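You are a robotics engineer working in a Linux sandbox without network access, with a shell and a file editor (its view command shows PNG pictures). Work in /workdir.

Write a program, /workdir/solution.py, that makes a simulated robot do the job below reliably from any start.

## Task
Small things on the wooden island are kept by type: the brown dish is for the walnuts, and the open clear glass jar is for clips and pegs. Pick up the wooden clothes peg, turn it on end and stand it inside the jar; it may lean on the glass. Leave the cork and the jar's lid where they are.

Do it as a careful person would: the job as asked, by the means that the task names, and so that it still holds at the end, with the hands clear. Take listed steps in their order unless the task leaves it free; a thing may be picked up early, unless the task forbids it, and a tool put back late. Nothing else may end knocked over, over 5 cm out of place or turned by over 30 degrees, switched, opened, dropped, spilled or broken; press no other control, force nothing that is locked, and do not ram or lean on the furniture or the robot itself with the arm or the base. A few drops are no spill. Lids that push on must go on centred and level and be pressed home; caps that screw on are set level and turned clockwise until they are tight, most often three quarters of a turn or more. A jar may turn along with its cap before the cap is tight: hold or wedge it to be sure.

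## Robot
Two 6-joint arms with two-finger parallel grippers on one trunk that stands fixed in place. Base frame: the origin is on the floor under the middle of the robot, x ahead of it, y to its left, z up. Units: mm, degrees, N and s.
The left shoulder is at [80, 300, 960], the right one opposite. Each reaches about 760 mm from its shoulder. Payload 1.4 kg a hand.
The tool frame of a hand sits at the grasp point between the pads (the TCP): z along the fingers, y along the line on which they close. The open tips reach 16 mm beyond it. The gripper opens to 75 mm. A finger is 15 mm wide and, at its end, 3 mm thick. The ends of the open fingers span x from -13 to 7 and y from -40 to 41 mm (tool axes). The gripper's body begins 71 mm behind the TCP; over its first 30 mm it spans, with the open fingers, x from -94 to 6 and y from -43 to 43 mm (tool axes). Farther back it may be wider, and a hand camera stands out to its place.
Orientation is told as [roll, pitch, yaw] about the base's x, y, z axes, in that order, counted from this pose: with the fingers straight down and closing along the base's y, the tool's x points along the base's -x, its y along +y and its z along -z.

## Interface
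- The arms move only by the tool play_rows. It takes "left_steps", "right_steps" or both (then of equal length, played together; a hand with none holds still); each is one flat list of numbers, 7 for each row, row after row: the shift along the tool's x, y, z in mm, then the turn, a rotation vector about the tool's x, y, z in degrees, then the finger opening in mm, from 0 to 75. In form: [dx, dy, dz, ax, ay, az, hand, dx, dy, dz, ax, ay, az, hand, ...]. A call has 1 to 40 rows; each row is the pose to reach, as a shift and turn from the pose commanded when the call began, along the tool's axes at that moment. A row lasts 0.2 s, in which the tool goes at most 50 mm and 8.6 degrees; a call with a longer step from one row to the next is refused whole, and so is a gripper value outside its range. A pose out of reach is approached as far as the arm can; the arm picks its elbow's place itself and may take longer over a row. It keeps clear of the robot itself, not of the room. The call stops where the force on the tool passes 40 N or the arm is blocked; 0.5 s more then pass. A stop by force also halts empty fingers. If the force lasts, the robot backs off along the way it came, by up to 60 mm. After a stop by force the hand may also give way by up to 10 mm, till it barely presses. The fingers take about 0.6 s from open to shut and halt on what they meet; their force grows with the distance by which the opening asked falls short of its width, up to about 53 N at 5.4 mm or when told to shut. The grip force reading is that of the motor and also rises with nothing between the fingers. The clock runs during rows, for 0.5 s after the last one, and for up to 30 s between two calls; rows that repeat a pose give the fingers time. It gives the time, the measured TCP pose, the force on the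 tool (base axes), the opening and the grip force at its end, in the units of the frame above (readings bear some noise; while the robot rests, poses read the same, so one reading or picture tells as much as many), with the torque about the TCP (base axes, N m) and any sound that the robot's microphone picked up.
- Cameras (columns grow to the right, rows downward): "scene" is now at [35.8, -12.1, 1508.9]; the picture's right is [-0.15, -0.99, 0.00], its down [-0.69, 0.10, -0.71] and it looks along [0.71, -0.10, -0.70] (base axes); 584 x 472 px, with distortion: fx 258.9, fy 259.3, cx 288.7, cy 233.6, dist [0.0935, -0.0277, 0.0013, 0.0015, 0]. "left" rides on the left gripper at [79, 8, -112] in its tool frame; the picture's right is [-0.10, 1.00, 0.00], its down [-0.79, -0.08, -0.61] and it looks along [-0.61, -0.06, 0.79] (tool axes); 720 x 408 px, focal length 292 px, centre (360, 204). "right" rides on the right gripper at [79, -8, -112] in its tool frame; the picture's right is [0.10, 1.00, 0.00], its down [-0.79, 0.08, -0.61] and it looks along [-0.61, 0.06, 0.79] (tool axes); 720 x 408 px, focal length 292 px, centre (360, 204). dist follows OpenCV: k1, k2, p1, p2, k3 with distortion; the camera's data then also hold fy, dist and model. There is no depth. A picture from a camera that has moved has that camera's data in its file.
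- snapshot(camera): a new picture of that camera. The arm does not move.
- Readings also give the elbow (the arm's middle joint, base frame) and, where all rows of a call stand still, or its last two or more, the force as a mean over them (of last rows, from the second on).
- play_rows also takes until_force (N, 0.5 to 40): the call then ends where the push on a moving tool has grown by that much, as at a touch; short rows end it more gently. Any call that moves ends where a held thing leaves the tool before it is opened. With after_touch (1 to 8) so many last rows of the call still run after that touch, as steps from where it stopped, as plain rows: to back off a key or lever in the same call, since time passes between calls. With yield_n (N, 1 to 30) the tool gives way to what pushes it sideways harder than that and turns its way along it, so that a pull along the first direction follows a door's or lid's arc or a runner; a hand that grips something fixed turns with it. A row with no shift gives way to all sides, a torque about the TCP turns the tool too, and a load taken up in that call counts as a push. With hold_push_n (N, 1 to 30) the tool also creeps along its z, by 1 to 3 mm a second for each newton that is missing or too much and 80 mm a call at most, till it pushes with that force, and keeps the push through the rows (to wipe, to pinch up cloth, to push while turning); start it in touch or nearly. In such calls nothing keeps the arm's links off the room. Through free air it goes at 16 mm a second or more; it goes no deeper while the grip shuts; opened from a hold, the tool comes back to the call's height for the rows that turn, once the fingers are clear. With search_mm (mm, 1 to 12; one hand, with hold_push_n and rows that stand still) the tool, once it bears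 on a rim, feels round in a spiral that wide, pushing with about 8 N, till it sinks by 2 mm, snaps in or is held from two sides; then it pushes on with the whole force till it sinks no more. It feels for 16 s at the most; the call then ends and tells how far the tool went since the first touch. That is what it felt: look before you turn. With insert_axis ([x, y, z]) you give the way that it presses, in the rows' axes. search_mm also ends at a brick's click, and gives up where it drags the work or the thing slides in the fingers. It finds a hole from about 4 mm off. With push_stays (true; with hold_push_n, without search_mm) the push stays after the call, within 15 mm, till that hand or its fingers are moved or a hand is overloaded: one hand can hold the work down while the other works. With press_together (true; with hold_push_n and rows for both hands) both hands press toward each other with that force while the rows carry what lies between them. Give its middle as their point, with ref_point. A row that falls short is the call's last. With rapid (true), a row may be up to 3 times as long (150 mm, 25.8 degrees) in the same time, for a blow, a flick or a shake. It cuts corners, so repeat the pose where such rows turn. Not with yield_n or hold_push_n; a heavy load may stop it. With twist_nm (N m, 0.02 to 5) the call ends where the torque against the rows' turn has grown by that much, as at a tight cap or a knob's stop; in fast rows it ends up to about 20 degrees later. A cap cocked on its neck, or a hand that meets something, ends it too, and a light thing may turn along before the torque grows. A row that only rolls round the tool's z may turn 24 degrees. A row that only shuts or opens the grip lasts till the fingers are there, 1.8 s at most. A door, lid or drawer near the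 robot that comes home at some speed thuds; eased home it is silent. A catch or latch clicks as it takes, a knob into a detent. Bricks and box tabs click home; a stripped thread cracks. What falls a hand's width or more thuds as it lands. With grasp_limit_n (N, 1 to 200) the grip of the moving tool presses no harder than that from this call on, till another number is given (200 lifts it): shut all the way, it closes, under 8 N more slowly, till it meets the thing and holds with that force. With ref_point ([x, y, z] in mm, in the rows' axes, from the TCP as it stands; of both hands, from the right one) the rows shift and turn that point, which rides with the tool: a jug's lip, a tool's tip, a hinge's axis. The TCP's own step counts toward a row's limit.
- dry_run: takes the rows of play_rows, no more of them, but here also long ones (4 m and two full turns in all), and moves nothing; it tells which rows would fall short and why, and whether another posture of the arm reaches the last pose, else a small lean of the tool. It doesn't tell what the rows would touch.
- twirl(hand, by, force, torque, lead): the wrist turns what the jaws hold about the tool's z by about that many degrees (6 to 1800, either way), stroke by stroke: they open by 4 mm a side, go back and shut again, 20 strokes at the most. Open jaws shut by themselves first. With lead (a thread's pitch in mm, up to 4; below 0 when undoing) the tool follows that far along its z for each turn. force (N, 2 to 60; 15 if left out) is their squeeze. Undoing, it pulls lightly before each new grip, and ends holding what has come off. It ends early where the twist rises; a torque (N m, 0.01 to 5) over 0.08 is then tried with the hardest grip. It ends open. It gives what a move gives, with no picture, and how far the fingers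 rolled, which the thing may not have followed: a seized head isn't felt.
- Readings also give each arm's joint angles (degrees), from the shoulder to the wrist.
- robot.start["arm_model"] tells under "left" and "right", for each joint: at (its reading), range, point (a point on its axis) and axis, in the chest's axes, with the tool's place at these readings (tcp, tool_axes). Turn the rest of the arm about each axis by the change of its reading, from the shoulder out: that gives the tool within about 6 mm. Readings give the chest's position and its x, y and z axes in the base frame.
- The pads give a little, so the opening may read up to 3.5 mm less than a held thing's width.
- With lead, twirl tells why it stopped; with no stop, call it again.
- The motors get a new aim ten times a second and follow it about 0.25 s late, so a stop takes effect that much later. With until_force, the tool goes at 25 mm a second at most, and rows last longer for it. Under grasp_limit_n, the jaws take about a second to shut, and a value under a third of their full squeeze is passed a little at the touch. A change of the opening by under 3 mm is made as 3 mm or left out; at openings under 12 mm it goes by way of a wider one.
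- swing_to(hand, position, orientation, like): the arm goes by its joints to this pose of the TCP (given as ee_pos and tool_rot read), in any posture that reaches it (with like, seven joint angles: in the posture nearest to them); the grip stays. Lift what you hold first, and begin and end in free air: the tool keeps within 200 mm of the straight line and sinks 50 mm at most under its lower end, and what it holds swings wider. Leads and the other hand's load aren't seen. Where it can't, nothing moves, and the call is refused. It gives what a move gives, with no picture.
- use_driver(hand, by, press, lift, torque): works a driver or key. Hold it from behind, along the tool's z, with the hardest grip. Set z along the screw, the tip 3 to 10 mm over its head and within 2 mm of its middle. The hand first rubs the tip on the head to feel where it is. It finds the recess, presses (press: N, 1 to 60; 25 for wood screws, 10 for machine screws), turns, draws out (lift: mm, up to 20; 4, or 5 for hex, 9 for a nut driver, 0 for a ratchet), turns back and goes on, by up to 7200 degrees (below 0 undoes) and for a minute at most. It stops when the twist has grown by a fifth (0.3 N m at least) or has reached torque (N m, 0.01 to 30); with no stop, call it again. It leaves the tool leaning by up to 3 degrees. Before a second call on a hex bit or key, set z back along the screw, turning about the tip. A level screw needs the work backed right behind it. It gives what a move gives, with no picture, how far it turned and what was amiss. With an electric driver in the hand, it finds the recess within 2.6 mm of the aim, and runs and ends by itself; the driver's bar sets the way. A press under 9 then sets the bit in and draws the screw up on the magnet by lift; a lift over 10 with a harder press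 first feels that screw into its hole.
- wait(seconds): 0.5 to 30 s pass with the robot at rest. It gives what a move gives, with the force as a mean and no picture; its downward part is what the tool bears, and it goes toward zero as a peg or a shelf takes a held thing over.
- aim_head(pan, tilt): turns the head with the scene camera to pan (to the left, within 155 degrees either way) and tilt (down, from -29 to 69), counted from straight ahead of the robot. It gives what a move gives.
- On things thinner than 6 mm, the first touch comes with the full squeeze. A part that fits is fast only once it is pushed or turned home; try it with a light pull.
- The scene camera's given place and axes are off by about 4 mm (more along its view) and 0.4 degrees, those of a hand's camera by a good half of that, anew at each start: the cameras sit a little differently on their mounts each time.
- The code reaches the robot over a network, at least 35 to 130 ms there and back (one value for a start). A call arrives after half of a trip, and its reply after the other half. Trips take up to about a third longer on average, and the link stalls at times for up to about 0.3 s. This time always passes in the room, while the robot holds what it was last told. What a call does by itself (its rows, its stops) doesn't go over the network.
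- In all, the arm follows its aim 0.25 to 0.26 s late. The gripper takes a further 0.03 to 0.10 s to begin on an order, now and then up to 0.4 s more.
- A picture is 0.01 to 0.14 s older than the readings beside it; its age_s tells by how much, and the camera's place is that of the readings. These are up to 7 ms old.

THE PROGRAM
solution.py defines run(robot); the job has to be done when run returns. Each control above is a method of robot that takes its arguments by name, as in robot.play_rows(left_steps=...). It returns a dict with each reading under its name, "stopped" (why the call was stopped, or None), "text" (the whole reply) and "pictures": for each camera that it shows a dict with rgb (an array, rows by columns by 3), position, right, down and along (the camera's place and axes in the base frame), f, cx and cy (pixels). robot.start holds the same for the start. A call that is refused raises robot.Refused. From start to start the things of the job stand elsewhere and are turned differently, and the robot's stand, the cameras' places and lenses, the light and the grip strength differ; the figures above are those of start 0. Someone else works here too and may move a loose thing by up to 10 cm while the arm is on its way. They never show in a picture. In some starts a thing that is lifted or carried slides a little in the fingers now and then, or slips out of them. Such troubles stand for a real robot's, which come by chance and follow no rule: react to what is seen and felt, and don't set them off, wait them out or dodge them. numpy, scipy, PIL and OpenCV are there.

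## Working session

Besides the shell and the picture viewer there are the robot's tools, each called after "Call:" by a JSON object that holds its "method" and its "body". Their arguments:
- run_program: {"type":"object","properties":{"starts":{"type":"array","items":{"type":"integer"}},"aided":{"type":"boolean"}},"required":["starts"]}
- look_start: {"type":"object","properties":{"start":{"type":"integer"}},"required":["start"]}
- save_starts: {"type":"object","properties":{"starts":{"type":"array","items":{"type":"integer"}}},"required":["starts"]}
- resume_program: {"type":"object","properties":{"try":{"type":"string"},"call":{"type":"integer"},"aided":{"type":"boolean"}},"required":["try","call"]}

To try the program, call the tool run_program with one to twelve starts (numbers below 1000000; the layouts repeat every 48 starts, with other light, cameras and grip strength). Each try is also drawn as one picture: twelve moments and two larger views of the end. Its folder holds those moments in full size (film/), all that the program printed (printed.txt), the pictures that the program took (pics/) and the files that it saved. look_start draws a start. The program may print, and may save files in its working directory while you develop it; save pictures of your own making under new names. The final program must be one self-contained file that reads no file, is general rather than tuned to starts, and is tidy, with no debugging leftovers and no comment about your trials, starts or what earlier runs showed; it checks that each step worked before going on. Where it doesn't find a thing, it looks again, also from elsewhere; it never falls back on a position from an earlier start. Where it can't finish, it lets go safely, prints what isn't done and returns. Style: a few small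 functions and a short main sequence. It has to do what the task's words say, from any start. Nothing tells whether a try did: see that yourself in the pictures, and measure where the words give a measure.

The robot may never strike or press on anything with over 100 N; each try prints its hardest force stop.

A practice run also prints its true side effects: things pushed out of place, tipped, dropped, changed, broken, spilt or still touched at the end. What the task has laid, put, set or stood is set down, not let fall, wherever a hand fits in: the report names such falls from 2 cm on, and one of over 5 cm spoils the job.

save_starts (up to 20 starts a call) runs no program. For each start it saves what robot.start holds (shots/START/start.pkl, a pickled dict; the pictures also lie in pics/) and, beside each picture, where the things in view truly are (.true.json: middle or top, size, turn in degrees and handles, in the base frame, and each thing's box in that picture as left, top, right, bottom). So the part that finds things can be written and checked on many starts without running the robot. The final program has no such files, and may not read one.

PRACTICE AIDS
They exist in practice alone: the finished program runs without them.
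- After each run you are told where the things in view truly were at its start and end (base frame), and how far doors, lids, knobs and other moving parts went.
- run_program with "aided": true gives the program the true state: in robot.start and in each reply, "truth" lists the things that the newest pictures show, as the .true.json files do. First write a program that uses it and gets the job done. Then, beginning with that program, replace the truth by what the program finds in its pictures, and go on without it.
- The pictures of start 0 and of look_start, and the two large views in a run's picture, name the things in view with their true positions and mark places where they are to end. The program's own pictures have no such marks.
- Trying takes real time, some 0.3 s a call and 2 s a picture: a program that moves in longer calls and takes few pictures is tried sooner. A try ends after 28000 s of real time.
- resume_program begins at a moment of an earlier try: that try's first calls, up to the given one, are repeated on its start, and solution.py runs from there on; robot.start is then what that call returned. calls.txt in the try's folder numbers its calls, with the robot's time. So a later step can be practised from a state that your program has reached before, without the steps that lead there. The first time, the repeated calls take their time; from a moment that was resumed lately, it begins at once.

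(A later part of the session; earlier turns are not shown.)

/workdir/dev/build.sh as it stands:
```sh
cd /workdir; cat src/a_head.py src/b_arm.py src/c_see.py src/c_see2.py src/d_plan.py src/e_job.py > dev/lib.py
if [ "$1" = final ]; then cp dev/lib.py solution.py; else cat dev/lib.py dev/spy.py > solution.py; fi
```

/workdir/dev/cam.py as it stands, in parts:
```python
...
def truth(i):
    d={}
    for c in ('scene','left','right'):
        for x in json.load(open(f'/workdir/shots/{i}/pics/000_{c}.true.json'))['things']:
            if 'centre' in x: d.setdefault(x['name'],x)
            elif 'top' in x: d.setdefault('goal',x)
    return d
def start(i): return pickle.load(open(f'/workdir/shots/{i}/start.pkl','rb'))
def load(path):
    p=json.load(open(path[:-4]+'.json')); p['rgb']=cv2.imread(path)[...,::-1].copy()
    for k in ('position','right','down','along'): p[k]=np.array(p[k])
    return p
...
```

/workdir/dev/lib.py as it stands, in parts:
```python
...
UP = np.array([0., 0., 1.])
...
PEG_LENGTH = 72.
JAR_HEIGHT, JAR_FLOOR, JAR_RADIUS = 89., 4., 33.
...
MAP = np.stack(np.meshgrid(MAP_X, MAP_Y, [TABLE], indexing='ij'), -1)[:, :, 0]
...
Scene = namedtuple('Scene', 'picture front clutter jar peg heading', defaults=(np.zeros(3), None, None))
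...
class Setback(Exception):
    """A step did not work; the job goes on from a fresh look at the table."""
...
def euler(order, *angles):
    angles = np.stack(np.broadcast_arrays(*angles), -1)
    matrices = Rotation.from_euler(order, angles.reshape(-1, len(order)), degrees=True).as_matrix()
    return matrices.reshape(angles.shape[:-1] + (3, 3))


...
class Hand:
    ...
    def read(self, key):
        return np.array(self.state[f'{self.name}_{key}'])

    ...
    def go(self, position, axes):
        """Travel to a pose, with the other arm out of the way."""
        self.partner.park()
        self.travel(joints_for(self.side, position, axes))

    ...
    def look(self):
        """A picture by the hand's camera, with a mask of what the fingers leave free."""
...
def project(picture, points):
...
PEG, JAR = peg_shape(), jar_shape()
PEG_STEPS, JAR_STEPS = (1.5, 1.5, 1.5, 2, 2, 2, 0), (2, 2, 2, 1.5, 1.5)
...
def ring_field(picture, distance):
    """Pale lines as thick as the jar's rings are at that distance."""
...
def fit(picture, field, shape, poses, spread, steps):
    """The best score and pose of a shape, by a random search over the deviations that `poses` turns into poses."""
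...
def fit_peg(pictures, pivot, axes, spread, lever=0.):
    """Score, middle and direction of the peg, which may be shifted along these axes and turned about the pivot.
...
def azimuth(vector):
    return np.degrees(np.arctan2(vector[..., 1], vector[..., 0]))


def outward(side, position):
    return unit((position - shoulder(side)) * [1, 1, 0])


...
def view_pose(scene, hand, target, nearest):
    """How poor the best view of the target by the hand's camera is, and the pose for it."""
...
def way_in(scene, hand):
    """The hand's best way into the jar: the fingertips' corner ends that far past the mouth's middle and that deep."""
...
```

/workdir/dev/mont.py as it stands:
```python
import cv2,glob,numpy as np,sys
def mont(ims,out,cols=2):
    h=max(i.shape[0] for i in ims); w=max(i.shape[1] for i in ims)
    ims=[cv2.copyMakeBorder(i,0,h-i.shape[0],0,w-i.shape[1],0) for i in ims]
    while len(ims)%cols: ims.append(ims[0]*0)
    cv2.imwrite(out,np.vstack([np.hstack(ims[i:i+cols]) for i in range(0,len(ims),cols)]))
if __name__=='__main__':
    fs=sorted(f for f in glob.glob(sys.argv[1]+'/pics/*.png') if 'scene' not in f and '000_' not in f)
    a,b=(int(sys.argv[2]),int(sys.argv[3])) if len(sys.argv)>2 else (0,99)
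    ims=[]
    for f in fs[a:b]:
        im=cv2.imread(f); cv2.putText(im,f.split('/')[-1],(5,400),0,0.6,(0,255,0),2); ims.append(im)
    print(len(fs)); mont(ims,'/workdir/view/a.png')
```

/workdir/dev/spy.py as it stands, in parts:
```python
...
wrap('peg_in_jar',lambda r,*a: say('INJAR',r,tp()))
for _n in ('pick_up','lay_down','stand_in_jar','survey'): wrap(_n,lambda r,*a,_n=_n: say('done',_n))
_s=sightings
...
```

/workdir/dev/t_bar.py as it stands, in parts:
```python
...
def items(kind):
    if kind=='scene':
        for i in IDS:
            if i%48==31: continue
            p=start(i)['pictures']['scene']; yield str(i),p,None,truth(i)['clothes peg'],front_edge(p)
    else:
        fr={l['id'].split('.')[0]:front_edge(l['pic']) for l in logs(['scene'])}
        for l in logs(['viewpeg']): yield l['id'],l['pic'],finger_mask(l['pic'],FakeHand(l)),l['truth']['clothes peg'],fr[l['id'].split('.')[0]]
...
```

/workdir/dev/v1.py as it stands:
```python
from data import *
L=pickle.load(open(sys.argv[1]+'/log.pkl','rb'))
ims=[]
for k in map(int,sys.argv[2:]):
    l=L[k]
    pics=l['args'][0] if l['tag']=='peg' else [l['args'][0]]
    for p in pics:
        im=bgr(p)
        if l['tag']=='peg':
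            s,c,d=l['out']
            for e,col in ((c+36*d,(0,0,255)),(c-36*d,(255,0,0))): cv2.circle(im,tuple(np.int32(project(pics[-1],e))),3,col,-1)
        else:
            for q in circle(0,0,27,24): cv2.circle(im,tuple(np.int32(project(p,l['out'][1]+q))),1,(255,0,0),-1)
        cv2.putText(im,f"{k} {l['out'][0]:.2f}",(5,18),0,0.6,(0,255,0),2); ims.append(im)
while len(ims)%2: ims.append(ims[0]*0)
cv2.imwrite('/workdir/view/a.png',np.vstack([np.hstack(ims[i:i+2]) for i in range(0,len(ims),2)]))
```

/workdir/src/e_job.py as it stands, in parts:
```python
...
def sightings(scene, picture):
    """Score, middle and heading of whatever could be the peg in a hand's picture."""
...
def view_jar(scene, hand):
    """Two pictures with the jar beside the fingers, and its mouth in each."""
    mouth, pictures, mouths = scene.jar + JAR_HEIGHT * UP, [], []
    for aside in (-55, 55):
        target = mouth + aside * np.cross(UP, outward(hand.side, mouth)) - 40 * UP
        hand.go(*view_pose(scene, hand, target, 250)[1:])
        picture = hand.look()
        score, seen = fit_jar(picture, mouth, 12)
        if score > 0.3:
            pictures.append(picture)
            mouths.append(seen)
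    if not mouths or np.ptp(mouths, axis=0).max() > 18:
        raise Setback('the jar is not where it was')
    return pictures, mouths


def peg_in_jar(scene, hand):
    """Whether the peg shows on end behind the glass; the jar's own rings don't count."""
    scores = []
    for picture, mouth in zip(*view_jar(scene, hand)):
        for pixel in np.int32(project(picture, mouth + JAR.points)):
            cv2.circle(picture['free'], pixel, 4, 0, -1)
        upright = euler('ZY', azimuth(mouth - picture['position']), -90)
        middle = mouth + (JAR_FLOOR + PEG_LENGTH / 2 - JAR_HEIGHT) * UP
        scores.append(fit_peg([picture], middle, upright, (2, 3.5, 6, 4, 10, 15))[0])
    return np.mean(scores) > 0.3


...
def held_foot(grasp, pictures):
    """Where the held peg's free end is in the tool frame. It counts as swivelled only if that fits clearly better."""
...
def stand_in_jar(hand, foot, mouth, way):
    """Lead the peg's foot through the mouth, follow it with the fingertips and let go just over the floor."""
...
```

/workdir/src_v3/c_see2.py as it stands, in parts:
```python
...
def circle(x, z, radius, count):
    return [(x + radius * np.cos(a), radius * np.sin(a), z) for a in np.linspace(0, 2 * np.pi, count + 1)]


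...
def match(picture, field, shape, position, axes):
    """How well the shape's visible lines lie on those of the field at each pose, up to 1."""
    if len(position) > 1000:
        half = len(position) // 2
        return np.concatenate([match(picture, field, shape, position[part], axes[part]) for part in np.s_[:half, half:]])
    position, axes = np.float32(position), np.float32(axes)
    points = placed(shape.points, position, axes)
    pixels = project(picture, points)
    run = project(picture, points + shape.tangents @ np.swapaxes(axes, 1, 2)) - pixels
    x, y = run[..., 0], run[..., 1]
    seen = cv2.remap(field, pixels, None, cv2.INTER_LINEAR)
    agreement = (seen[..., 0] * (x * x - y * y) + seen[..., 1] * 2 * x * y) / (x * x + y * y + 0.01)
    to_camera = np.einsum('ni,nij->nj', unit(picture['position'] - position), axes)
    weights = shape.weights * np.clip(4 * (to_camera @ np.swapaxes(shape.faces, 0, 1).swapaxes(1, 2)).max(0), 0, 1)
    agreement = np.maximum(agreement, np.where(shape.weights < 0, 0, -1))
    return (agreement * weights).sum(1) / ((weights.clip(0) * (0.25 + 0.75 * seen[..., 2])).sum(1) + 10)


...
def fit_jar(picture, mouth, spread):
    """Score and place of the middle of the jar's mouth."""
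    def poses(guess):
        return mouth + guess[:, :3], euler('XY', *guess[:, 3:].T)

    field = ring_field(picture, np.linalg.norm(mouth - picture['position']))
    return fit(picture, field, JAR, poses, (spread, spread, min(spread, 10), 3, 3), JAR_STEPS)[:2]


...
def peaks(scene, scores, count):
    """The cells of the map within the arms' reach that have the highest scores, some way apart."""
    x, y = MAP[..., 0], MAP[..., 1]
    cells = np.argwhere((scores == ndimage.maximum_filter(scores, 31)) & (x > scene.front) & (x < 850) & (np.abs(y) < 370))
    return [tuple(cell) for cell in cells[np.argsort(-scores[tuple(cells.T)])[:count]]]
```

```bash
cd /workdir; grep -B22 -A22 "FOOT \[17" runs/020_start48/log.txt | cut -c1-160;  grep -h "fit_peg.*(2, 3.5)" runs/020*/log.txt | awk '{print $5}' | tr '\n' ' '
```

```text
FOUND 29 [358.  82. 920.] 157 [ 495.6 -149.9  920. ] | ([363.0, 87.0, 926.0], -16.0, 90, [920.0, 932.0])
GRASP right [180.  10.  30.   0. -28.] None [ 1.2 19.  45.   8.  24.5]
  #73 217.7 r n35 d308 [310.2, 76.0, 995.8] [1.9, 6.3, 1.6] 35.9 [ 72  34   0  66  76 120 -96] 
 fit_peg 30 (14, 14) 0.56 [368.   87.9 933.7] az 165 el 1 | ([363.0, 87.0, 926.0], -16.0, 90, [920.0, 932.0])
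  #75 221.8 r n7 d32 [328.9, 87.8, 975.8] [0.9, 5.7, 0.8] 35.9 [  70   33    0   73   66  119 -106] 
 fit_peg 31 (6, 5) 0.59 [367.5  87.1 935.9] az 164 el 3 | ([363.0, 87.0, 926.0], -16.0, 90, [920.0, 932.0])
  #77 225.0 r n3 d19 [332.9, 94.3, 966.4] [-1.8, -5.0, -0.4] 35.9 [  69   35    0   72   64  119 -107] 
  #78 226.0 r n2 d4 [332.0, 97.9, 966.6] [-1.0, -1.4, 0.8] 35.9 [  70   35    0   72   64  119 -107] 
  #79 227.0 r n2 d11 [332.9, 93.5, 962.4] [-0.1, 0.4, 1.9] 35.9 [  70   35    0   72   64  119 -107] 
  #80 230.2 r n13 T0 [332.7, 91.7, 942.9] [-1.2, 3.3, 5.2] 35.9 [  70   36    0   77   60  120 -106] 
  #81 232.2 r n2 d0 [333.3, 93.3, 942.6] [-1.8, -1.5, 1.9] 20.8 [  70   36    0   77   59  120 -106] 
  #82 233.8 r n5 T0 [333.2, 93.4, 942.4] [-2.3, 3.0, 6.2] 20.5 [  70   36    0   77   59  120 -106] 
  #83 235.4 r n2 d0 [333.6, 94.3, 942.2] [-2.7, -3.5, 2.5] 9.1 [  70   36    0   78   58  121 -106] 
  #84 236.6 r n3 d24 [335.9, 91.8, 949.8] [-0.5, 0.2, -0.2] 9.1 [  69   36    0   75   61  120 -106] 
  #85 238.7 r n5 d58 [314.8, 74.9, 994.6] [0.0, -0.4, -2.1] 9.1 [  71   29    0   75   69  120 -105] 
done pick_up
  #86 246.9 r n38 d332 [366.5, -234.5, 1106.5] [1.9, -0.2, 3.1] 9.1 [ 12 -17   0  98  54  89   0] 
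 fit_jar 32 12 0.45 [ 496.  -151.2 1010.1] | [501.0, -147.0, 924.0]
  #88 250.2 r n9 d121 [416.4, -126.2, 1100.8] [-5.1, -2.4, -5.2] 9.1 [26 16  0 59 75 90  0] 
 fit_jar 33 12 0.61 [ 495.6 -149.5 1013.6] | [501.0, -147.0, 924.0]
 fit_peg 34 (5, 1.5) 0.29 [ 412.6 -128.8 1067.8] az -154 el -59 | ([431.0, -118.0, 1061.0], 28.0, 90, [1024.0, 1097.0])
 fit_peg 35 (5, 1.5) 0.41 [ 428.3 -118.4 1062.6] az 26 el -79 | ([431.0, -118.0, 1061.0], 28.0, 90, [1024.0, 1097.0])
FOOT [17.3  1.9 74.6]
SETBACK in stand_in_jar the peg has shifted in the fingers
  #90 261.8 r n31 d251 [309.5, 72.6, 997.1] [0.7, 5.7, 1.9] 9.1 [ 72  42   0  53  88 120 -85] 
  #91 263.6 r n6 d45 [324.4, 96.4, 966.8] [-3.8, -6.9, -0.3] 9.1 [ 71  50   0  46  86 120 -85] 
  #92 267.8 r n18 T0 [327.3, 99.0, 947.3] [-0.2, 6.7, 3.9] 9.1 [ 71  50   0  51  81 121 -85] 
  #93 269.4 r n2 d0 [326.5, 98.6, 948.2] [0.0, -3.6, -0.8] 35.9 [ 71  50   0  51  81 121 -85] 
  #94 270.6 r n3 d14 [327.2, 97.3, 953.9] [-2.5, -6.5, -1.1] 35.9 [ 71  50   0  49  83 120 -85] 
  #95 272.2 r n6 d67 [313.8, 82.4, 995.1] [2.7, 5.7, 1.8] 35.9 [ 72  45   0  49  88 120 -84] 
done lay_down
  #96 277.2 r n22 d434 [360.5, -303.8, 1204.4] [1.5, -0.5, 3.1] 74.9 [ -1 -11   0  70  83  74 -91] 
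  #99 283.3 r n17 d171 [412.4, -172.1, 1107.0] [-2.4, -1.8, -1.2] 74.9 [20 13  0 62 77 90  0] 
 fit_jar 36 35 0.52 [ 495.8 -149.6 1012.9] | [501.0, -147.0, 924.0]
done survey
  #101 286.1 r n7 d81 [365.3, -233.8, 1107.4] [1.4, 1.4, 3.2] 74.9 [ 12 -17   0  98  54  90   0] 
 fit_jar 37 12 0.44 [ 496.8 -151.2 1009.9] | [501.0, -147.0, 924.0]
  #103 289.2 r n8 d117 [410.1, -129.5, 1093.1] [-1.2, -2.1, -1.5] 74.9 [26 11  0 69 68 90  0] 
 fit_jar 38 12 0.62 [ 495.8 -149.7 1013.1] | [501.0, -147.0, 924.0]
 fit_peg 39 (2, 3.5) 0.12 [ 502.8 -143.8  961.8] az -11 el 83 | ([359.0, 83.0, 926.0], -24.0, 90, [920.0, 932.0])
 fit_peg 40 (2, 3.5) 0.30 [ 496.3 -151.1  965. ] az -164 el 67 | ([359.0, 83.0, 926.0], -24.0, 90, [920.0, 932.0])
INJAR False ([359.0, 83.0, 926.0], -24.0, 90, [920.0, 932.0])
  #105 297.9 r n17 d211 [357.2, -301.6, 1200.5] [-0.6, 2.1, -3.1] 74.9 [  0 -12   0  72  82  75 -90] 
  #106 301.9 l n17 d130 [393.8, 220.6, 1106.0] [-3.2, 2.0, -4.1] 74.9 [14  7  0 68 78 90  0] 
 fit_peg 41 (6, 6) 0.31 [587.8 361.5 928.8] az 2 el 2 | ([359.0, 83.0, 926.0], -24.0, 90, [920.0, 932.0])
0.12 0.30 0.36 0.42 0.34 0.38 0.28 0.38 0.36 0.30 0.29 0.28 0.28 0.30 0.30 0.29 0.27 0.27 0.29 0.27 0.29 0.27 0.28 0.29 0.29 0.27 0.28 0.26 0.35 0.35 0.35 0.38 0.39 0.34 
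```

```bash
cd /workdir/dev; python v1.py ../runs/020_start63 26 27 35 6; cat > jardev.py <<'EOF'
from data import *
import glob
D={}
for d in sorted(glob.glob('../runs/01[5-9]*')+glob.glob('../runs/02*')):
    try: L=pickle.load(open(d+'/log.pkl','rb'))
    except Exception: continue
    for k,l in enumerate(L):
        if l['tag']=='jar' and l['out'][0]>0.3: D.setdefault(l['args'][2],[]).append((l['out'][1]-l['args'][1],l['out'][0],d[-11:],k))
np.set_printoptions(precision=1,suppress=True)
for s,v in D.items():
    e=np.array([a[0] for a in v]); print(s,len(v),'max abs',np.abs(e).max(0),'p95',np.percentile(np.abs(e),95,axis=0),'mean',e.mean(0),'min score',np.sort([a[1] for a in v])[:6].round(2).tolist())
    for i in np.argsort(-np.abs(e).max(1))[:4]: print('   ',v[i])
EOF
python jardev.py
```

```text
35 190 max abs [25.6 76.1 30.2] p95 [16.  21.8 26.5] mean [-5.1 -1.2  8.2] min score [0.32, 0.33, 0.35, 0.37, 0.37, 0.38]
    (array([-17.2, -76.1, -20.7]), np.float64(0.44050189068892404), '019_start59', 12)
    (array([-15. ,  21.8,  30.2]), np.float64(0.3804414481793549), '016_start11', 11)
    (array([-0.1,  8.9, 29.9]), np.float64(0.35180418112018247), '019_start59', 22)
    (array([-14.6,  21.8,  29.8]), np.float64(0.3998606107429332), '016_start11', 25)
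12 230 max abs [17.6 20.  38.6] p95 [10.5 13.2 28.3] mean [1.1 0.5 7.6] min score [0.33, 0.34, 0.35, 0.35, 0.38, 0.38]
    (array([ 1.7,  3.7, 38.6]), np.float64(0.44642244511458934), '016_start11', 34)
    (array([ 1.9, -6.1, 31.7]), np.float64(0.5976634012557867), '/016_start5', 7)
    (array([-5.7, -6.8, 30.9]), np.float64(0.39869679449232254), '016_start11', 22)
    (array([ 1.2,  3.3, 29.7]), np.float64(0.5331314849120986), '017_start16', 19)
6 49 max abs [11.6 14.7 16.6] p95 [6.5 8.8 5.1] mean [ 0.7 -0.8 -1.2] min score [0.43, 0.44, 0.46, 0.47, 0.47, 0.5]
    (array([ -6.2, -14.7, -16.6]), np.float64(0.46534289984518185), '016_start11', 36)
    (array([-1.5, 11.8,  0. ]), np.float64(0.5366008300222537), '019_start75', 14)
    (array([11.6, -3.1, -1.5]), np.float64(0.5096469401541256), '017_start16', 16)
    (array([ 6.2, -8.9,  4. ]), np.float64(0.5910362699076203), '/016_start9', 19)
```

View /workdir/view/a.png

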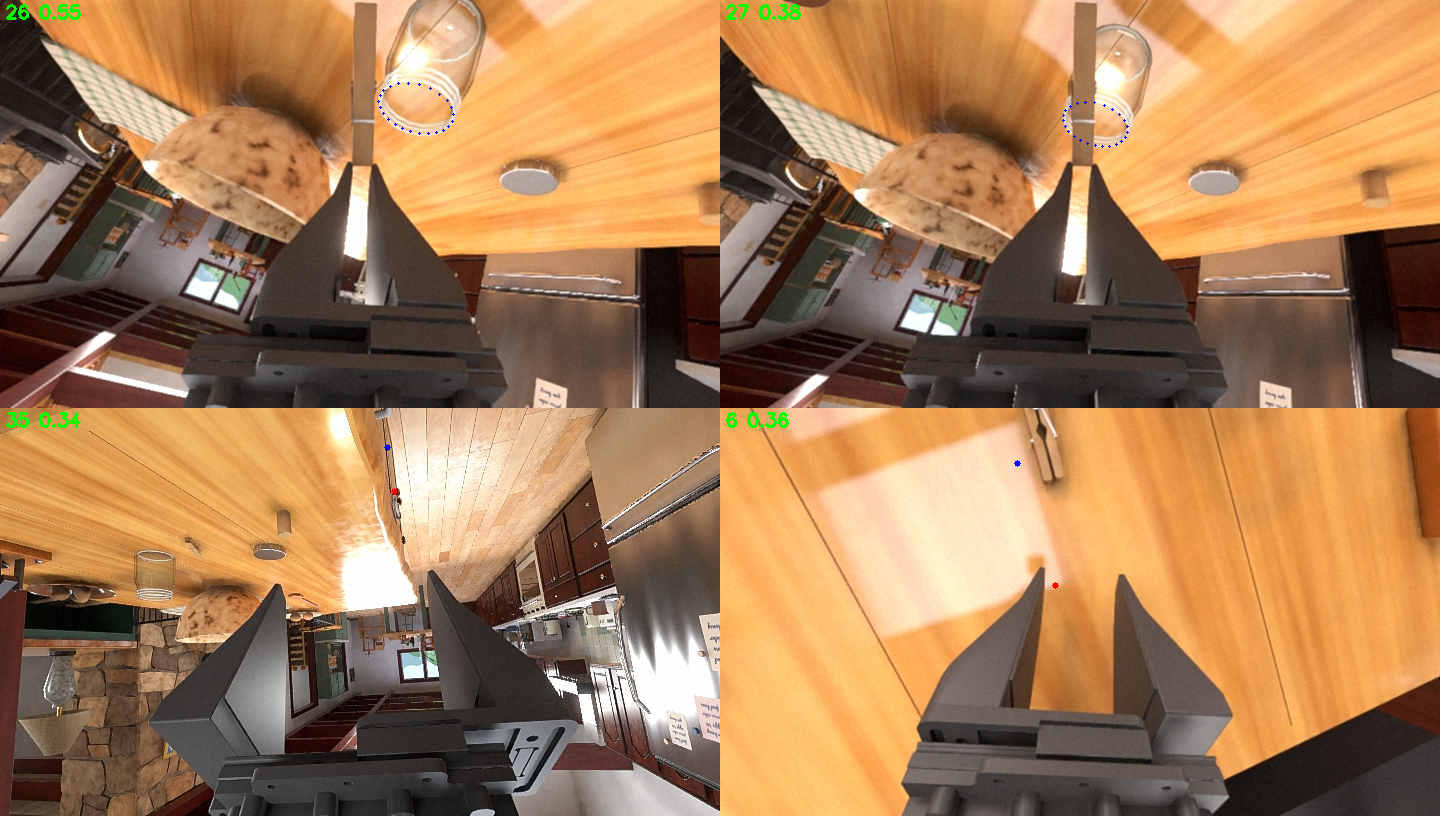

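```bash
cd /workdir/dev; cat > jarwide.py <<'EOF'
from data import *
import glob
from multiprocessing import Pool
def fj(picture, mouth, spread, zs):
    def poses(guess):
        return mouth + guess[:, :3], euler('XY', *guess[:, 3:].T)
    field = ring_field(picture, np.linalg.norm(mouth - picture['position']))
    return fit(picture, field, JAR, poses, (spread, spread, zs, 3, 3), JAR_STEPS)[:2]
def job(l):
    p,m,s=l['args']; return fj(p,m+6*UP,max(s,14),14)
if __name__=='__main__':
    cv2.setNumThreads(1); C=[]
    for d in sorted(glob.glob('../runs/01[6-9]*')+glob.glob('../runs/02*')):
        L=pickle.load(open(d+'/log.pkl','rb')); n=0
        for k,l in enumerate(L):
            if l['tag']=='jar' and l['args'][2]>6 and n<9: l['id']=f'{d[-11:]}.{k}'; C.append(l); n+=1
    with Pool(2) as p: R=p.map(job,C)
    np.set_printoptions(precision=1,suppress=True); print(len(C))
    for l,r in zip(C,R):
        if abs(r[0]-l['out'][0])>0.04 or np.abs(r[1]-l['out'][1]).max()>5: print(l['id'],l['args'][2],'%.2f -> %.2f'%(l['out'][0],r[0]),l['out'][1],r[1],l['truth'].get('goal',{}).get('top'))
EOF
timeout 560 python jarwide.py
```

```text
362
016_start11.17 35 0.39 -> 0.41 [ 758.8  -76.1 1036. ] [ 753.2  -77.9 1038.5] [755.0, -88.0, 924.0]
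017_start25.13 35 0.32 -> 0.32 [744.  -20.2 998.6] [756.7 -16.6 989.5] [760.0, -16.0, 924.0]
019_start55.18 12 0.60 -> 0.09 [ 442.9 -119.8 1015.1] [ 441.5 -118.4 1014.4] [446.0, -116.0, 924.0]
019_start55.19 12 0.55 -> 0.08 [ 443.4 -115.7 1017.1] [ 413.9 -123.6 1015.6] [446.0, -116.0, 924.0]
019_start58.23 12 0.54 -> 0.30 [ 525.2  -46.1 1037. ] [ 525.   -45.7 1038. ] [519.0, -31.0, 924.0]
019_start58.24 12 0.57 -> 0.30 [ 523.   -33.6 1026.7] [ 523.1  -33.  1027.2] [519.0, -31.0, 924.0]
019_start59.0 35 0.37 -> 0.40 [ 757.8  -79.8 1037.7] [ 751.5  -81.7 1040.3] [755.0, -88.0, 924.0]
019_start59.5 35 0.20 -> 0.23 [ 769.2  -73.1 1038.8] [ 763.7  -74.2 1040.3] [755.0, -88.0, 924.0]
019_start59.7 35 0.09 -> 0.08 [ 515.6  -15.4 1017.1] [ 506.6   43.9 1023.7] [755.0, -88.0, 924.0]
019_start59.8 35 0.10 -> 0.10 [ 562.1 -188.4  998.8] [ 590.2 -151.3 1029.3] [755.0, -88.0, 924.0]
019_start59.9 35 0.09 -> 0.09 [ 651.   -81.5 1006.3] [664.2 -79.2 999.9] [755.0, -88.0, 924.0]
019_start59.10 35 0.09 -> 0.09 [ 674.8  227.3 1013.1] [ 651.3  216.9 1023.5] [755.0, -88.0, 924.0]
019_start59.11 35 0.11 -> 0.12 [ 652.7 -126.6 1009.6] [ 583.5 -161.3 1037.8] [755.0, -88.0, 924.0]
019_start61.18 12 0.68 -> 0.07 [ 457.7    4.9 1009.4] [ 456.2    6.3 1010. ] [457.0, 12.0, 924.0]
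019_start61.19 12 0.65 -> 0.12 [ 454.1    4.5 1009.5] [ 457.     3.1 1008.6] [457.0, 12.0, 924.0]
019_start64.12 12 0.59 -> 0.29 [ 573.1  -82.9 1029.9] [ 573.4  -82.4 1031.3] [584.0, -74.0, 924.0]
019_start64.13 12 0.57 -> 0.26 [ 579.8  -78.9 1037.4] [ 577.1  -79.6 1039.1] [584.0, -74.0, 924.0]
019_start67.38 12 0.60 -> 0.16 [ 619.1 -231.9 1015.5] [ 618.2 -233.2 1016.8] [615.0, -225.0, 924.0]
019_start67.39 12 0.65 -> 0.17 [ 617.9 -226.5 1020.3] [ 621.7 -224.1 1016.5] [615.0, -225.0, 924.0]
019_start73.18 12 0.60 -> 0.12 [ 757.   -12.  1003.3] [ 731.2  -53.8 1034.2] [760.0, -16.0, 924.0]
019_start73.19 12 0.59 -> 0.16 [ 759.8   -9.5 1003.3] [ 741.5  -18.5 1034.2] [760.0, -16.0, 924.0]
019_start75.16 12 0.63 -> 0.23 [ 611.1  -23.5 1012.8] [ 611.2  -22.6 1012.2] [611.0, -17.0, 924.0]
019_start75.17 12 0.56 -> 0.23 [ 602.7  -28.2 1008.1] [ 602.5  -27.5 1007.3] [611.0, -17.0, 924.0]
019_start76.13 12 0.68 -> 0.24 [ 505.3   33.  1008.6] [ 503.8   31.3 1009.9] [514.0, 36.0, 924.0]
019_start76.14 12 0.66 -> 0.21 [ 510.7   33.6 1012.9] [ 509.    32.6 1013.8] [514.0, 36.0, 924.0]
019_start78.24 12 0.40 -> 0.10 [510.  -40.6 983.6] [ 525.6  -57.6 1034.3] [514.0, -62.0, 924.0]
019_start78.25 12 0.51 -> 0.28 [511.7 -45.2 993.8] [511.9 -49.2 992.3] [514.0, -62.0, 924.0]
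020_start48.37 12 0.44 -> 0.12 [ 496.8 -151.2 1009.9] [ 489.9 -149.3 1021.1] [501.0, -147.0, 924.0]
020_start48.38 12 0.62 -> 0.14 [ 495.8 -149.7 1013.1] [ 482.7 -154.6 1029. ] [501.0, -147.0, 924.0]
020_start51.32 12 0.33 -> 0.10 [ 589.2 -184.1 1018.1] [ 573.5 -186.9 1027.4] [577.0, -178.0, 924.0]
020_start51.33 12 0.62 -> 0.09 [ 580.7 -174.3 1016.1] [ 579.8 -172.5 1015.6] [577.0, -178.0, 924.0]
020_start52.18 12 0.64 -> 0.21 [ 496.6   47.  1019.8] [ 498.    49.1 1019.6] [495.0, 51.0, 924.0]
020_start52.19 12 0.67 -> 0.20 [ 499.3   51.8 1016.5] [ 499.2   52.  1017.2] [495.0, 51.0, 924.0]
020_start54.26 12 0.62 -> 0.12 [ 554.8  -21.7 1019.3] [ 556.   -21.3 1020.1] [551.0, -14.0, 924.0]
020_start54.27 12 0.60 -> 0.15 [ 555.8  -15.  1017.4] [ 555.8  -17.8 1016.5] [551.0, -14.0, 924.0]
020_start56.29 12 0.62 -> 0.08 [ 536.   -59.6 1012.8] [506.7 -46.2 997.2] [535.0, -68.0, 924.0]
020_start56.30 12 0.60 -> 0.08 [ 543.4  -60.  1014.9] [ 505.6  -75.2 1032.4] [535.0, -68.0, 924.0]
020_start57.19 12 0.65 -> 0.23 [509.2 -92.7 998.2] [ 505.6  -93.5 1000.3] [508.0, -109.0, 924.0]
020_start57.20 12 0.65 -> 0.29 [506.7 -92.6 994.8] [508.1 -91.4 994.8] [508.0, -109.0, 924.0]
020_start62.41 12 0.62 -> 0.12 [ 564.9  140.5 1007.3] [ 567.2  137.3 1005.1] [568.0, 137.0, 924.0]
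020_start62.42 12 0.62 -> 0.09 [ 563.3  142.  1005.3] [ 562.2  139.5 1005.4] [568.0, 137.0, 924.0]
```

```bash
cd /workdir; python - <<'EOF'
def sub(path, old, new):
    s=open(path).read(); assert s.count(old)==1,(path,old,s.count(old)); open(path,'w').write(s.replace(old,new))
sub('src/c_see2.py','min(spread, 10)','min(spread, 14)')
sub('src/e_job.py','fit_jar(picture, mouth, 12)','fit_jar(picture, mouth, 14)')
sub('src/e_job.py','''        for pixel in np.int32(project(picture, mouth + JAR.points)):
            cv2.circle(picture['free'], pixel, 4, 0, -1)
''','''        picture = dict(picture, free=picture['free'].copy())
        for pixel in np.int32(project(picture, mouth + JAR.points)):
            cv2.circle(picture['free'], pixel, 4, 0, -1)
''')
EOF
sed -n '/^def view_jar/,$p' src/e_job.py
```

```text
def view_jar(scene, hand):
    """Two pictures with the jar beside the fingers, and its mouth in each."""
    mouth, pictures, mouths = scene.jar + JAR_HEIGHT * UP, [], []
    for aside in (-55, 55):
        target = mouth + aside * np.cross(UP, outward(hand.side, mouth)) - 40 * UP
        hand.go(*view_pose(scene, hand, target, 250)[1:])
        picture = hand.look()
        score, seen = fit_jar(picture, mouth, 14)
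        if score > 0.3:
            pictures.append(picture)
            mouths.append(seen)
    if not mouths or np.ptp(mouths, axis=0).max() > 18:
        raise Setback('the jar is not where it was')
    return pictures, mouths


def peg_in_jar(scene, hand):
    """Whether the peg shows on end behind the glass; the jar's own rings don't count."""
    scores = []
    for picture, mouth in zip(*view_jar(scene, hand)):
        picture = dict(picture, free=picture['free'].copy())
        for pixel in np.int32(project(picture, mouth + JAR.points)):
            cv2.circle(picture['free'], pixel, 4, 0, -1)
        upright = euler('ZY', azimuth(mouth - picture['position']), -90)
        middle = mouth + (JAR_FLOOR + PEG_LENGTH / 2 - JAR_HEIGHT) * UP
        scores.append(fit_peg([picture], middle, upright, (2, 3.5, 6, 4, 10, 15))[0])
    return np.mean(scores) > 0.3


# ---------------------------------------------------------------- the steps of the job

def approach(hand, position, axes):
    hover = hover_over(hand.side, position)
    hand.go(hover, axes)
    hand.settle(hover, axes, within=8)


def back_off(hand):
    here, facing = hand.pose()
    hand.line(here + 14 * UP, facing)
    hand.line(hover_over(hand.side, here), facing)


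def pick_up(scene, grasp):
    """Close in on the peg by the hand's camera, grip it and lift it."""
    hand, centre, heading = grasp.hand, scene.peg + 5 * UP, scene.heading
    hand.opening = OPEN
    approach(hand, *grasp_pose(grasp, scene.peg, heading))
    for lift, spread, least in ((30, (14, 14, 7, 7, 3, 3), 0.35), (16, (6, 5, 5, 4, 3, 3), 0.25)):
        score, centre, direction = fit_peg([hand.look()], centre, euler('Z', heading), spread)
        if score < least or np.linalg.norm((centre - scene.peg)[:2]) > 40:
            raise Setback('the peg is not where it was')
        heading = azimuth(direction)
        position, axes = grasp_pose(grasp, centre - 5 * UP, heading)
        hand.settle(hover_over(hand.side, position, lift), axes)
    hand.touch_down(2.4)
    hand.grip(AJAR + abs(grasp.skew) / 4)
    hand.touch_down(0.8)
    hand.grip(0)
    if not hand.holds_peg():
        hand.grip(OPEN)
    back_off(hand)
    if not hand.holds_peg():
        raise Setback('the fingers missed the peg')


def lay_down(grasp, spot, heading):
    """Set the held peg down on the table; a stop on the way doesn't make the hand let go of it in the air."""
    hand = grasp.hand
    position, axes = grasp_pose(grasp._replace(skew=0), spot, heading)
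    for _ in range(4):
        if not hand.holds_peg():
            return
        with suppress(Setback):
            approach(hand, position, axes)
            hand.settle(position + 26 * UP, axes, within=5)
            break
    with suppress(Setback):
        hand.touch_down(3.4)
    hand.grip(OPEN)
    back_off(hand)


def held_foot(grasp, pictures):
    """Where the held peg's free end is in the tool frame. It counts as swivelled only if that fits clearly better."""
    here, facing = grasp.hand.pose()
    tilt = np.radians(grasp.tilt)
    pivot = here + facing @ (TIP + [0, 0, 6.5 * np.tan(tilt) - 5.5 / np.cos(tilt)])
    axes = facing @ euler('Y', -grasp.tilt) * [1, -1, -1]
    firm, swivelled = (fit_peg(pictures, pivot, axes, (5, 1.5, 1.5, 5, pitch, 6), 30) for pitch in (2, 15))
    score, centre, direction = swivelled if swivelled[0] > firm[0] + 0.04 else firm
    if score < 0.35:
        raise Setback('the peg is not to be seen in the fingers')
    return (centre + direction * PEG_LENGTH / 2 - here) @ facing


def stand_in_jar(hand, foot, mouth, way):
    """Lead the peg's foot through the mouth, follow it with the fingertips and let go just over the floor."""
    ahead = euler('Z', way.direction)[:, 0]
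    hang = tool_axes(way.direction + 180, -way.tilt) @ (foot - TIP_CORNER)
    if np.linalg.norm((hang + way.forward * ahead)[:2]) > 17 or hang[2] > -44:
        raise Setback('the peg has shifted in the fingers')
    depth = min(way.depth, JAR_HEIGHT - JAR_FLOOR + hang[2] - 1)

    def pose(share, forward, height):
        point = foot + share * (TIP_CORNER - foot)
        return mouth_pose(hand.side, way.direction, mouth + forward * ahead + height * UP, point, way.tilt)[:2]

    hand.go(*pose(0, -25, 30))
    hand.settle(*pose(0, 0, 16), within=3, step=10)
    hand.settle(*pose(0.6, way.forward / 2, 0), within=4, step=6)
    score, mouth = fit_jar(hand.look(), mouth, 6)
    if score < 0.27:
        raise Setback('the jar is not round the peg')
    hand.settle(*pose(1, way.forward, -depth), within=3, step=4)
    hand.grip(AJAR)
    hand.line(*pose(1, way.forward - 12, 14), step=6)
    hand.line(*pose(1, -50, 45))


def put_peg_in_jar(robot, hands):
    """Work in rounds, each from a fresh look at the table, until the peg is seen standing in the jar."""
    carrier = None
    for attempt in range(ATTEMPTS):
        try:
            scene = survey(robot, hands)
            if carrier and peg_in_jar(scene, carrier):
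                return True
            scene, carrier = find_peg(scene, hands), None
            grasp, spot = choose_grasp(scene, hands, detour=25 + 10 * attempt)
            try:
                pick_up(scene, grasp)
                if spot is None:
                    pictures, mouths = view_jar(scene, grasp.hand)
                    foot, carrier = held_foot(grasp, pictures), grasp.hand
                    stand_in_jar(carrier, foot, np.mean(mouths, 0), way_in(scene, carrier))
            finally:
                lay_down(grasp, *(spot or (scene.peg, scene.heading)))
        except Setback as setback:
            print(f'Looking again, since {setback}.')
    return False


def run(robot):
    left, right = Hand(robot, 'left'), Hand(robot, 'right')
    left.partner, right.partner = right, left
    done = put_peg_in_jar(robot, (left, right))
    for hand in (left, right):
        with suppress(Setback):
            hand.park()
    print('The peg stands in the jar.' if done else 'Not done: the peg was not seen standing in the jar.')
```

Call:
{"method": "look_start", "body": {"start": 31}}

```text
clock: 0.0
left_ee_pos: [396.9, 297.4, 886.0]
left_tool_rot: [-0.4, 0.0, -0.6]
left_ft_force: [-0.8, 0.2, 0.6]
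left_moment: [0.02, 0.0, -0.02]
left_grip_width: 75.0
left_finger_force: 0.0
left_joint angles: [0.3, 26.7, 0.0, 93.1, 60.2, 89.6, -0.3]
left_elbow: [199.0, 299.0, 1195.9]
right_ee_pos: [394.2, -300.9, 884.9]
right_tool_rot: [0.4, 0.7, 0.1]
right_ft_force: [-0.7, 0.2, 0.0]
right_moment: [0.02, -0.01, 0.01]
right_grip_width: 75.0
right_finger_force: 0.0
right_joint angles: [-0.3, 26.8, 0.0, 93.3, 60.6, 89.6, -0.4]
right_elbow: [198.9, -300.9, 1196.0]
chest position: [-0.1, 0.2, 960.1]
chest axes: [[1.0, 0.0, 0.0], [0.0, 1.0, 0.0], [0.0, 0.0, 1.0]]
head pan, tilt: [14.2, 49.4]
pictures: runs/021_start31/pics/000_scene.png, runs/021_start31/pics/000_right.png, runs/021_start31/pics/000_left.png
```

View /workdir/runs/021_start31/pics/000_scene.png

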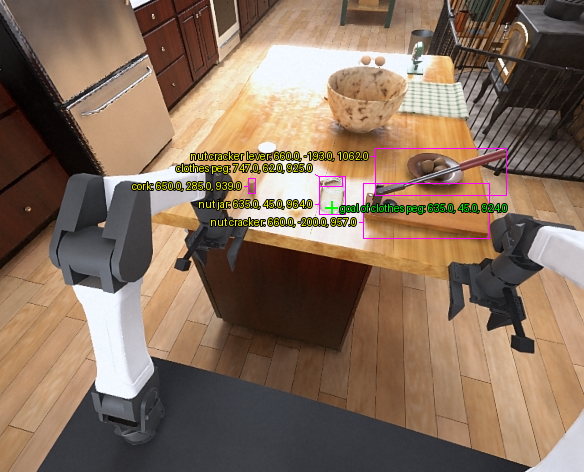

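```bash
cd /workdir/dev; python - <<'EOF'
import cam, numpy as np
from lib import *
for i in range(32):
    t=cam.truth(i); p=np.array(t['clothes peg']['centre']); j=np.array(t['goal']['top'])
    print(i,p[:2],t['clothes peg']['yaw'],j[:2],'peg %.0f jar %.0f'%(min(np.linalg.norm((p-[80,300*s,960])[:2]) for s in (1,-1)),min(np.linalg.norm((j-[80,300*s,960])[:2]) for s in (1,-1))), t.get('nut cracker',{}).get('centre'))
m=cam.start(31)['arm_model']['left']; print(m)
EOF
```

```text
0 [589.   4.] -33.0 [ 501. -147.] peg 589 jar 448 [460.0, -400.0, 957.0]
1 [511.  -5.] -48.0 [ 546. -132.] peg 522 jar 495 [560.0, -400.0, 957.0]
2 [565. 122.] 28.0 [515. -42.] peg 517 jar 506 [460.0, -300.0, 957.0]
3 [568.  17.] 52.0 [ 577. -178.] peg 564 jar 512 [460.0, -400.0, 957.0]
4 [394. 195.] -120.0 [495.  51.] peg 331 jar 484 [460.0, -300.0, 957.0]
5 [582. 119.] -161.0 [579. -23.] peg 534 jar 571 [510.0, -350.0, 957.0]
6 [439.  -2.] 147.0 [551. -14.] peg 467 jar 551 [460.0, -300.0, 957.0]
7 [520.  32.] -42.0 [ 446. -115.] peg 515 jar 410 [460.0, -400.0, 957.0]
8 [532. 116.] -37.0 [535. -68.] peg 488 jar 511 [510.0, -350.0, 957.0]
9 [484. -12.] -103.0 [ 508. -109.] peg 496 jar 469 [460.0, -350.0, 957.0]
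10 [567. 140.] -49.0 [519. -31.] peg 513 jar 515 [460.0, -250.0, 957.0]
11 [607.  -8.] -176.0 [755. -88.] peg 602 jar 708 [660.0, -300.0, 957.0]
12 [562.  31.] 17.0 [ 499. -169.] peg 552 jar 439 [460.0, -400.0, 957.0]
13 [587.  47.] -141.0 [457.  12.] peg 567 jar 474 [510.0, -350.0, 957.0]
14 [473. 152.] 114.0 [568. 137.] peg 420 jar 515 [460.0, -250.0, 957.0]
15 [ 513. -109.] 175.0 [ 589. -212.] peg 473 jar 517 [460.0, -500.0, 957.0]
16 [430.  13.] 35.0 [584. -74.] peg 453 jar 552 [460.0, -300.0, 957.0]
17 [530.  51.] -175.0 [577. -22.] peg 514 jar 569 [460.0, -350.0, 957.0]
18 [489. 192.] -73.0 [609.  64.] peg 423 jar 579 [510.0, -300.0, 957.0]
19 [ 490. -114.] -166.0 [ 615. -225.] peg 450 jar 540 [460.0, -500.0, 957.0]
20 [574. 112.] 18.0 [541. -94.] peg 529 jar 505 [460.0, -350.0, 957.0]
21 [585. 162.] 26.0 [443.  38.] peg 524 jar 448 [460.0, -200.0, 957.0]
22 [439.  63.] -110.0 [533. -10.] peg 430 jar 538 [460.0, -350.0, 957.0]
23 [571.  14.] 1.0 [468. -69.] peg 568 jar 452 [460.0, -400.0, 957.0]
24 [503.  93.] 57.0 [503. -75.] peg 471 jar 479 [460.0, -400.0, 957.0]
25 [539.  39.] -56.0 [760. -16.] peg 528 jar 737 [610.0, -250.0, 957.0]
26 [562.  44.] 76.0 [550. -42.] peg 546 jar 536 [510.0, -350.0, 957.0]
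27 [512.  25.] 131.0 [611. -17.] peg 512 jar 602 [460.0, -400.0, 957.0]
28 [545. 173.] -91.0 [514.  36.] peg 482 jar 508 [460.0, -300.0, 957.0]
29 [597.  66.] -2.0 [629. -71.] peg 567 jar 595 [610.0, -350.0, 957.0]
30 [556.  89.] -58.0 [514. -62.] peg 521 jar 495 [560.0, -400.0, 957.0]
31 [747.  62.] 125.0 [635.  45.] peg 708 jar 611 [660.0, -200.0, 957.0]
{'at': [0.29, 26.67, 0.0, 93.12, 60.2, 89.61, -0.26], 'range': [[-148.0, 173.0], [-88.0, 118.0], [0.0, 0.0], [2.0, 175.0], [-88.0, 88.0], [2.0, 178.0], [-118.0, 118.0]], 'point': [[60.0, 300.0, -40.9], [80.0, 299.9, 0.0], [80.0, 299.9, 0.0], [198.5, 299.3, 235.9], [440.9, 298.0, 166.3], [480.4, 297.9, 92.3], [440.9, 297.8, 57.0]], 'axis': [[0.0, 0.0, -1.0], [0.0051, 1.0, 0.0], [0.0, 0.0, 0.0], [0.0051, 1.0, 0.0], [0.0051, 1.0, 0.0], [1.0, -0.0051, 0.0001], [-0.0001, 0.0067, 1.0]], 'slides': [False, False, False, False, False, False, False], 'tcp': [397.0, 297.4, -74.1], 'tool_axes': [[-1.0, 0.0096, -0.0001], [0.0096, 0.9999, -0.0067], [0.0001, -0.0067, -1.0]]}
```

```bash
cd /workdir; python - <<'EOF'
s=open('src/e_job.py').read()
a=s.index('def view_jar'); b=s.index('# ---------------------------------------------------------------- the steps of the job')
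s=s[:a]+'''def view_jar(scene, hand):
    """From two places, with the jar beside the fingers: a picture, and the jar's score and mouth in it."""
    mouth = scene.jar + JAR_HEIGHT * UP
    for aside in (-55, 55):
        target = mouth + aside * np.cross(UP, outward(hand.side, mouth)) - 40 * UP
        hand.go(*view_pose(scene, hand, target, 250)[1:])
        picture = hand.look()
        yield picture, *fit_jar(picture, mouth, 14)


def standing_score(picture, mouth):
    """How much a picture looks like the peg on end behind the glass; the jar's own rings don't count."""
    free = picture['free'].copy()
    for pixel in np.int32(project(picture, mouth + JAR.points)):
        cv2.circle(free, pixel, 4, 0, -1)
    upright = euler('ZY', azimuth(mouth - picture['position']), -90)
    middle = mouth + (JAR_FLOOR + PEG_LENGTH / 2 - JAR_HEIGHT) * UP
    return fit_peg([dict(picture, free=free)], middle, upright, (2, 3.5, 6, 4, 10, 15))[0]


def peg_in_jar(scene, first):
    """Whether two pictures show the peg standing in the jar. If one hand sees too little, the other looks too."""
    scores = []
    for hand in (first, first.partner):
        scores += [standing_score(picture, mouth) for picture, score, mouth in view_jar(scene, hand) if score > 0.3]
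        if sum(sorted(scores)[-2:]) > 0.6:
            return True
    return False


'''+s[b:]
a=s.index('def stand_in_jar')
s=s[:a]+'''def bring_to_jar(scene, grasp):
    """Carry the peg up to the jar, and tell where its foot and the jar's mouth are."""
    pictures, scores, mouths = zip(*view_jar(scene, grasp.hand))
    mouths = [mouth for score, mouth in zip(scores, mouths) if score > max(0.3, 0.7 * max(scores))]
    if not mouths or np.ptp(mouths, axis=0).max() > 18:
        raise Setback('the jar is not where it was')
    return held_foot(grasp, pictures), np.mean(mouths, 0)


'''+s[a:]
old='''                    pictures, mouths = view_jar(scene, grasp.hand)
                    foot, carrier = held_foot(grasp, pictures), grasp.hand
                    stand_in_jar(carrier, foot, np.mean(mouths, 0), way_in(scene, carrier))
'''
new='''                    foot, mouth = bring_to_jar(scene, grasp)
                    carrier = grasp.hand
                    stand_in_jar(carrier, way_in(scene, carrier), foot, mouth)
'''
assert old in s; s=s.replace(old,new).replace('def stand_in_jar(hand, foot, mouth, way):','def stand_in_jar(hand, way, foot, mouth):')
open('src/e_job.py','w').write(s)
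EOF
sed -i "s/for _n in ('pick_up','lay_down','stand_in_jar','survey')/for _n in ('pick_up','bring_to_jar','stand_in_jar','survey')/" dev/spy.py
sh dev/build.sh; awk 'length>120{print FILENAME": "FNR": "$0}' src/*.py; python -m pyflakes dev/lib.py 2>&1 | head
```

```text
src/c_see.py: 29:     return cv2.remap(colours, project(picture, MAP + height * UP), None, cv2.INTER_CUBIC, borderMode=cv2.BORDER_REPLICATE)
src/c_see2.py: 49:     """For each pixel: the doubled angle of the line through it, as a vector of length up to 1, and whether it is seen."""
src/c_see2.py: 72:         return np.concatenate([match(picture, field, shape, position[part], axes[part]) for part in np.s_[:half, half:]])
src/c_see2.py: 165:     cells = np.argwhere((scores == ndimage.maximum_filter(scores, 31)) & (x > scene.front) & (x < 850) & (np.abs(y) < 370))
src/e_job.py: 36:         near, outside = np.linalg.norm(MAP[cell] - picture['position']) < 520, np.linalg.norm(MAP[cell] - scene.jar) > 25
python3.13: No module named pyflakes
```

```bash
cd /workdir; python - <<'EOF'
def sub(path, old, new):
    s=open(path).read(); assert s.count(old)==1,(path,old,s.count(old)); open(path,'w').write(s.replace(old,new))
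sub('src/c_see.py','''    return cv2.remap(colours, project(picture, MAP + height * UP), None, cv2.INTER_CUBIC, borderMode=cv2.BORDER_REPLICATE)
''','''    pixels = project(picture, MAP + height * UP)
    return cv2.remap(colours, pixels, None, cv2.INTER_CUBIC, borderMode=cv2.BORDER_REPLICATE)
''')
sub('src/c_see2.py','''For each pixel: the doubled angle of the line through it, as a vector of length up to 1, and whether it is seen.''','''For each pixel: the doubled angle of the line through it, as a vector up to 1 long, and whether it is seen.''')
sub('src/c_see2.py','''        half = len(position) // 2
        return np.concatenate([match(picture, field, shape, position[part], axes[part]) for part in np.s_[:half, half:]])
''','''        halves = zip(np.array_split(position, 2), np.array_split(axes, 2))
        return np.concatenate([match(picture, field, shape, *half) for half in halves])
''')
sub('src/c_see2.py','''    x, y = MAP[..., 0], MAP[..., 1]
    cells = np.argwhere((scores == ndimage.maximum_filter(scores, 31)) & (x > scene.front) & (x < 850) & (np.abs(y) < 370))
''','''    in_reach = (MAP[..., 0] > scene.front) & (MAP[..., 0] < 850) & (np.abs(MAP[..., 1]) < 370)
    cells = np.argwhere(in_reach & (scores == ndimage.maximum_filter(scores, 31)))
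''')
sub('src/e_job.py','''        near, outside = np.linalg.norm(MAP[cell] - picture['position']) < 520, np.linalg.norm(MAP[cell] - scene.jar) > 25
        if near and outside and bar.max() > 0.25:
''','''        from_camera, from_jar = np.linalg.norm(MAP[cell] - [picture['position'], scene.jar], axis=1)
        if from_camera < 520 and from_jar > 25 and bar.max() > 0.25:
''')
EOF
sh dev/build.sh; awk 'length>120{print FILENAME": "FNR": "$0}' src/*.py; cd dev; python - <<'EOF'
from data import *
L=pickle.load(open('../runs/019_start76/log.pkl','rb'))
l=L[0]; print(fit_jar(*l['args']), l['out'])
sc=Scene(*[l for l in L if l['tag']=='scene'][0]['out']); print(list(sightings(sc,L[1]['args'][0][0])))
EOF
```

```text
(np.float64(0.665053276638902), array([ 508.  ,   32.89, 1010.74])) (np.float64(0.6650236144984204), array([ 507.86,   32.99, 1010.87]))
[(np.float64(1.246872421843305), array([541.27, 171.69, 926.63]), np.float64(89.40772416268669)), (np.float64(0.7358325826687245), array([640.  , 195.13, 917.09]), np.float64(100.8806330482304)), (np.float64(0.7807539476770109), array([595.86, -52.01, 930.46]), np.float64(48.39845163607981))]
```

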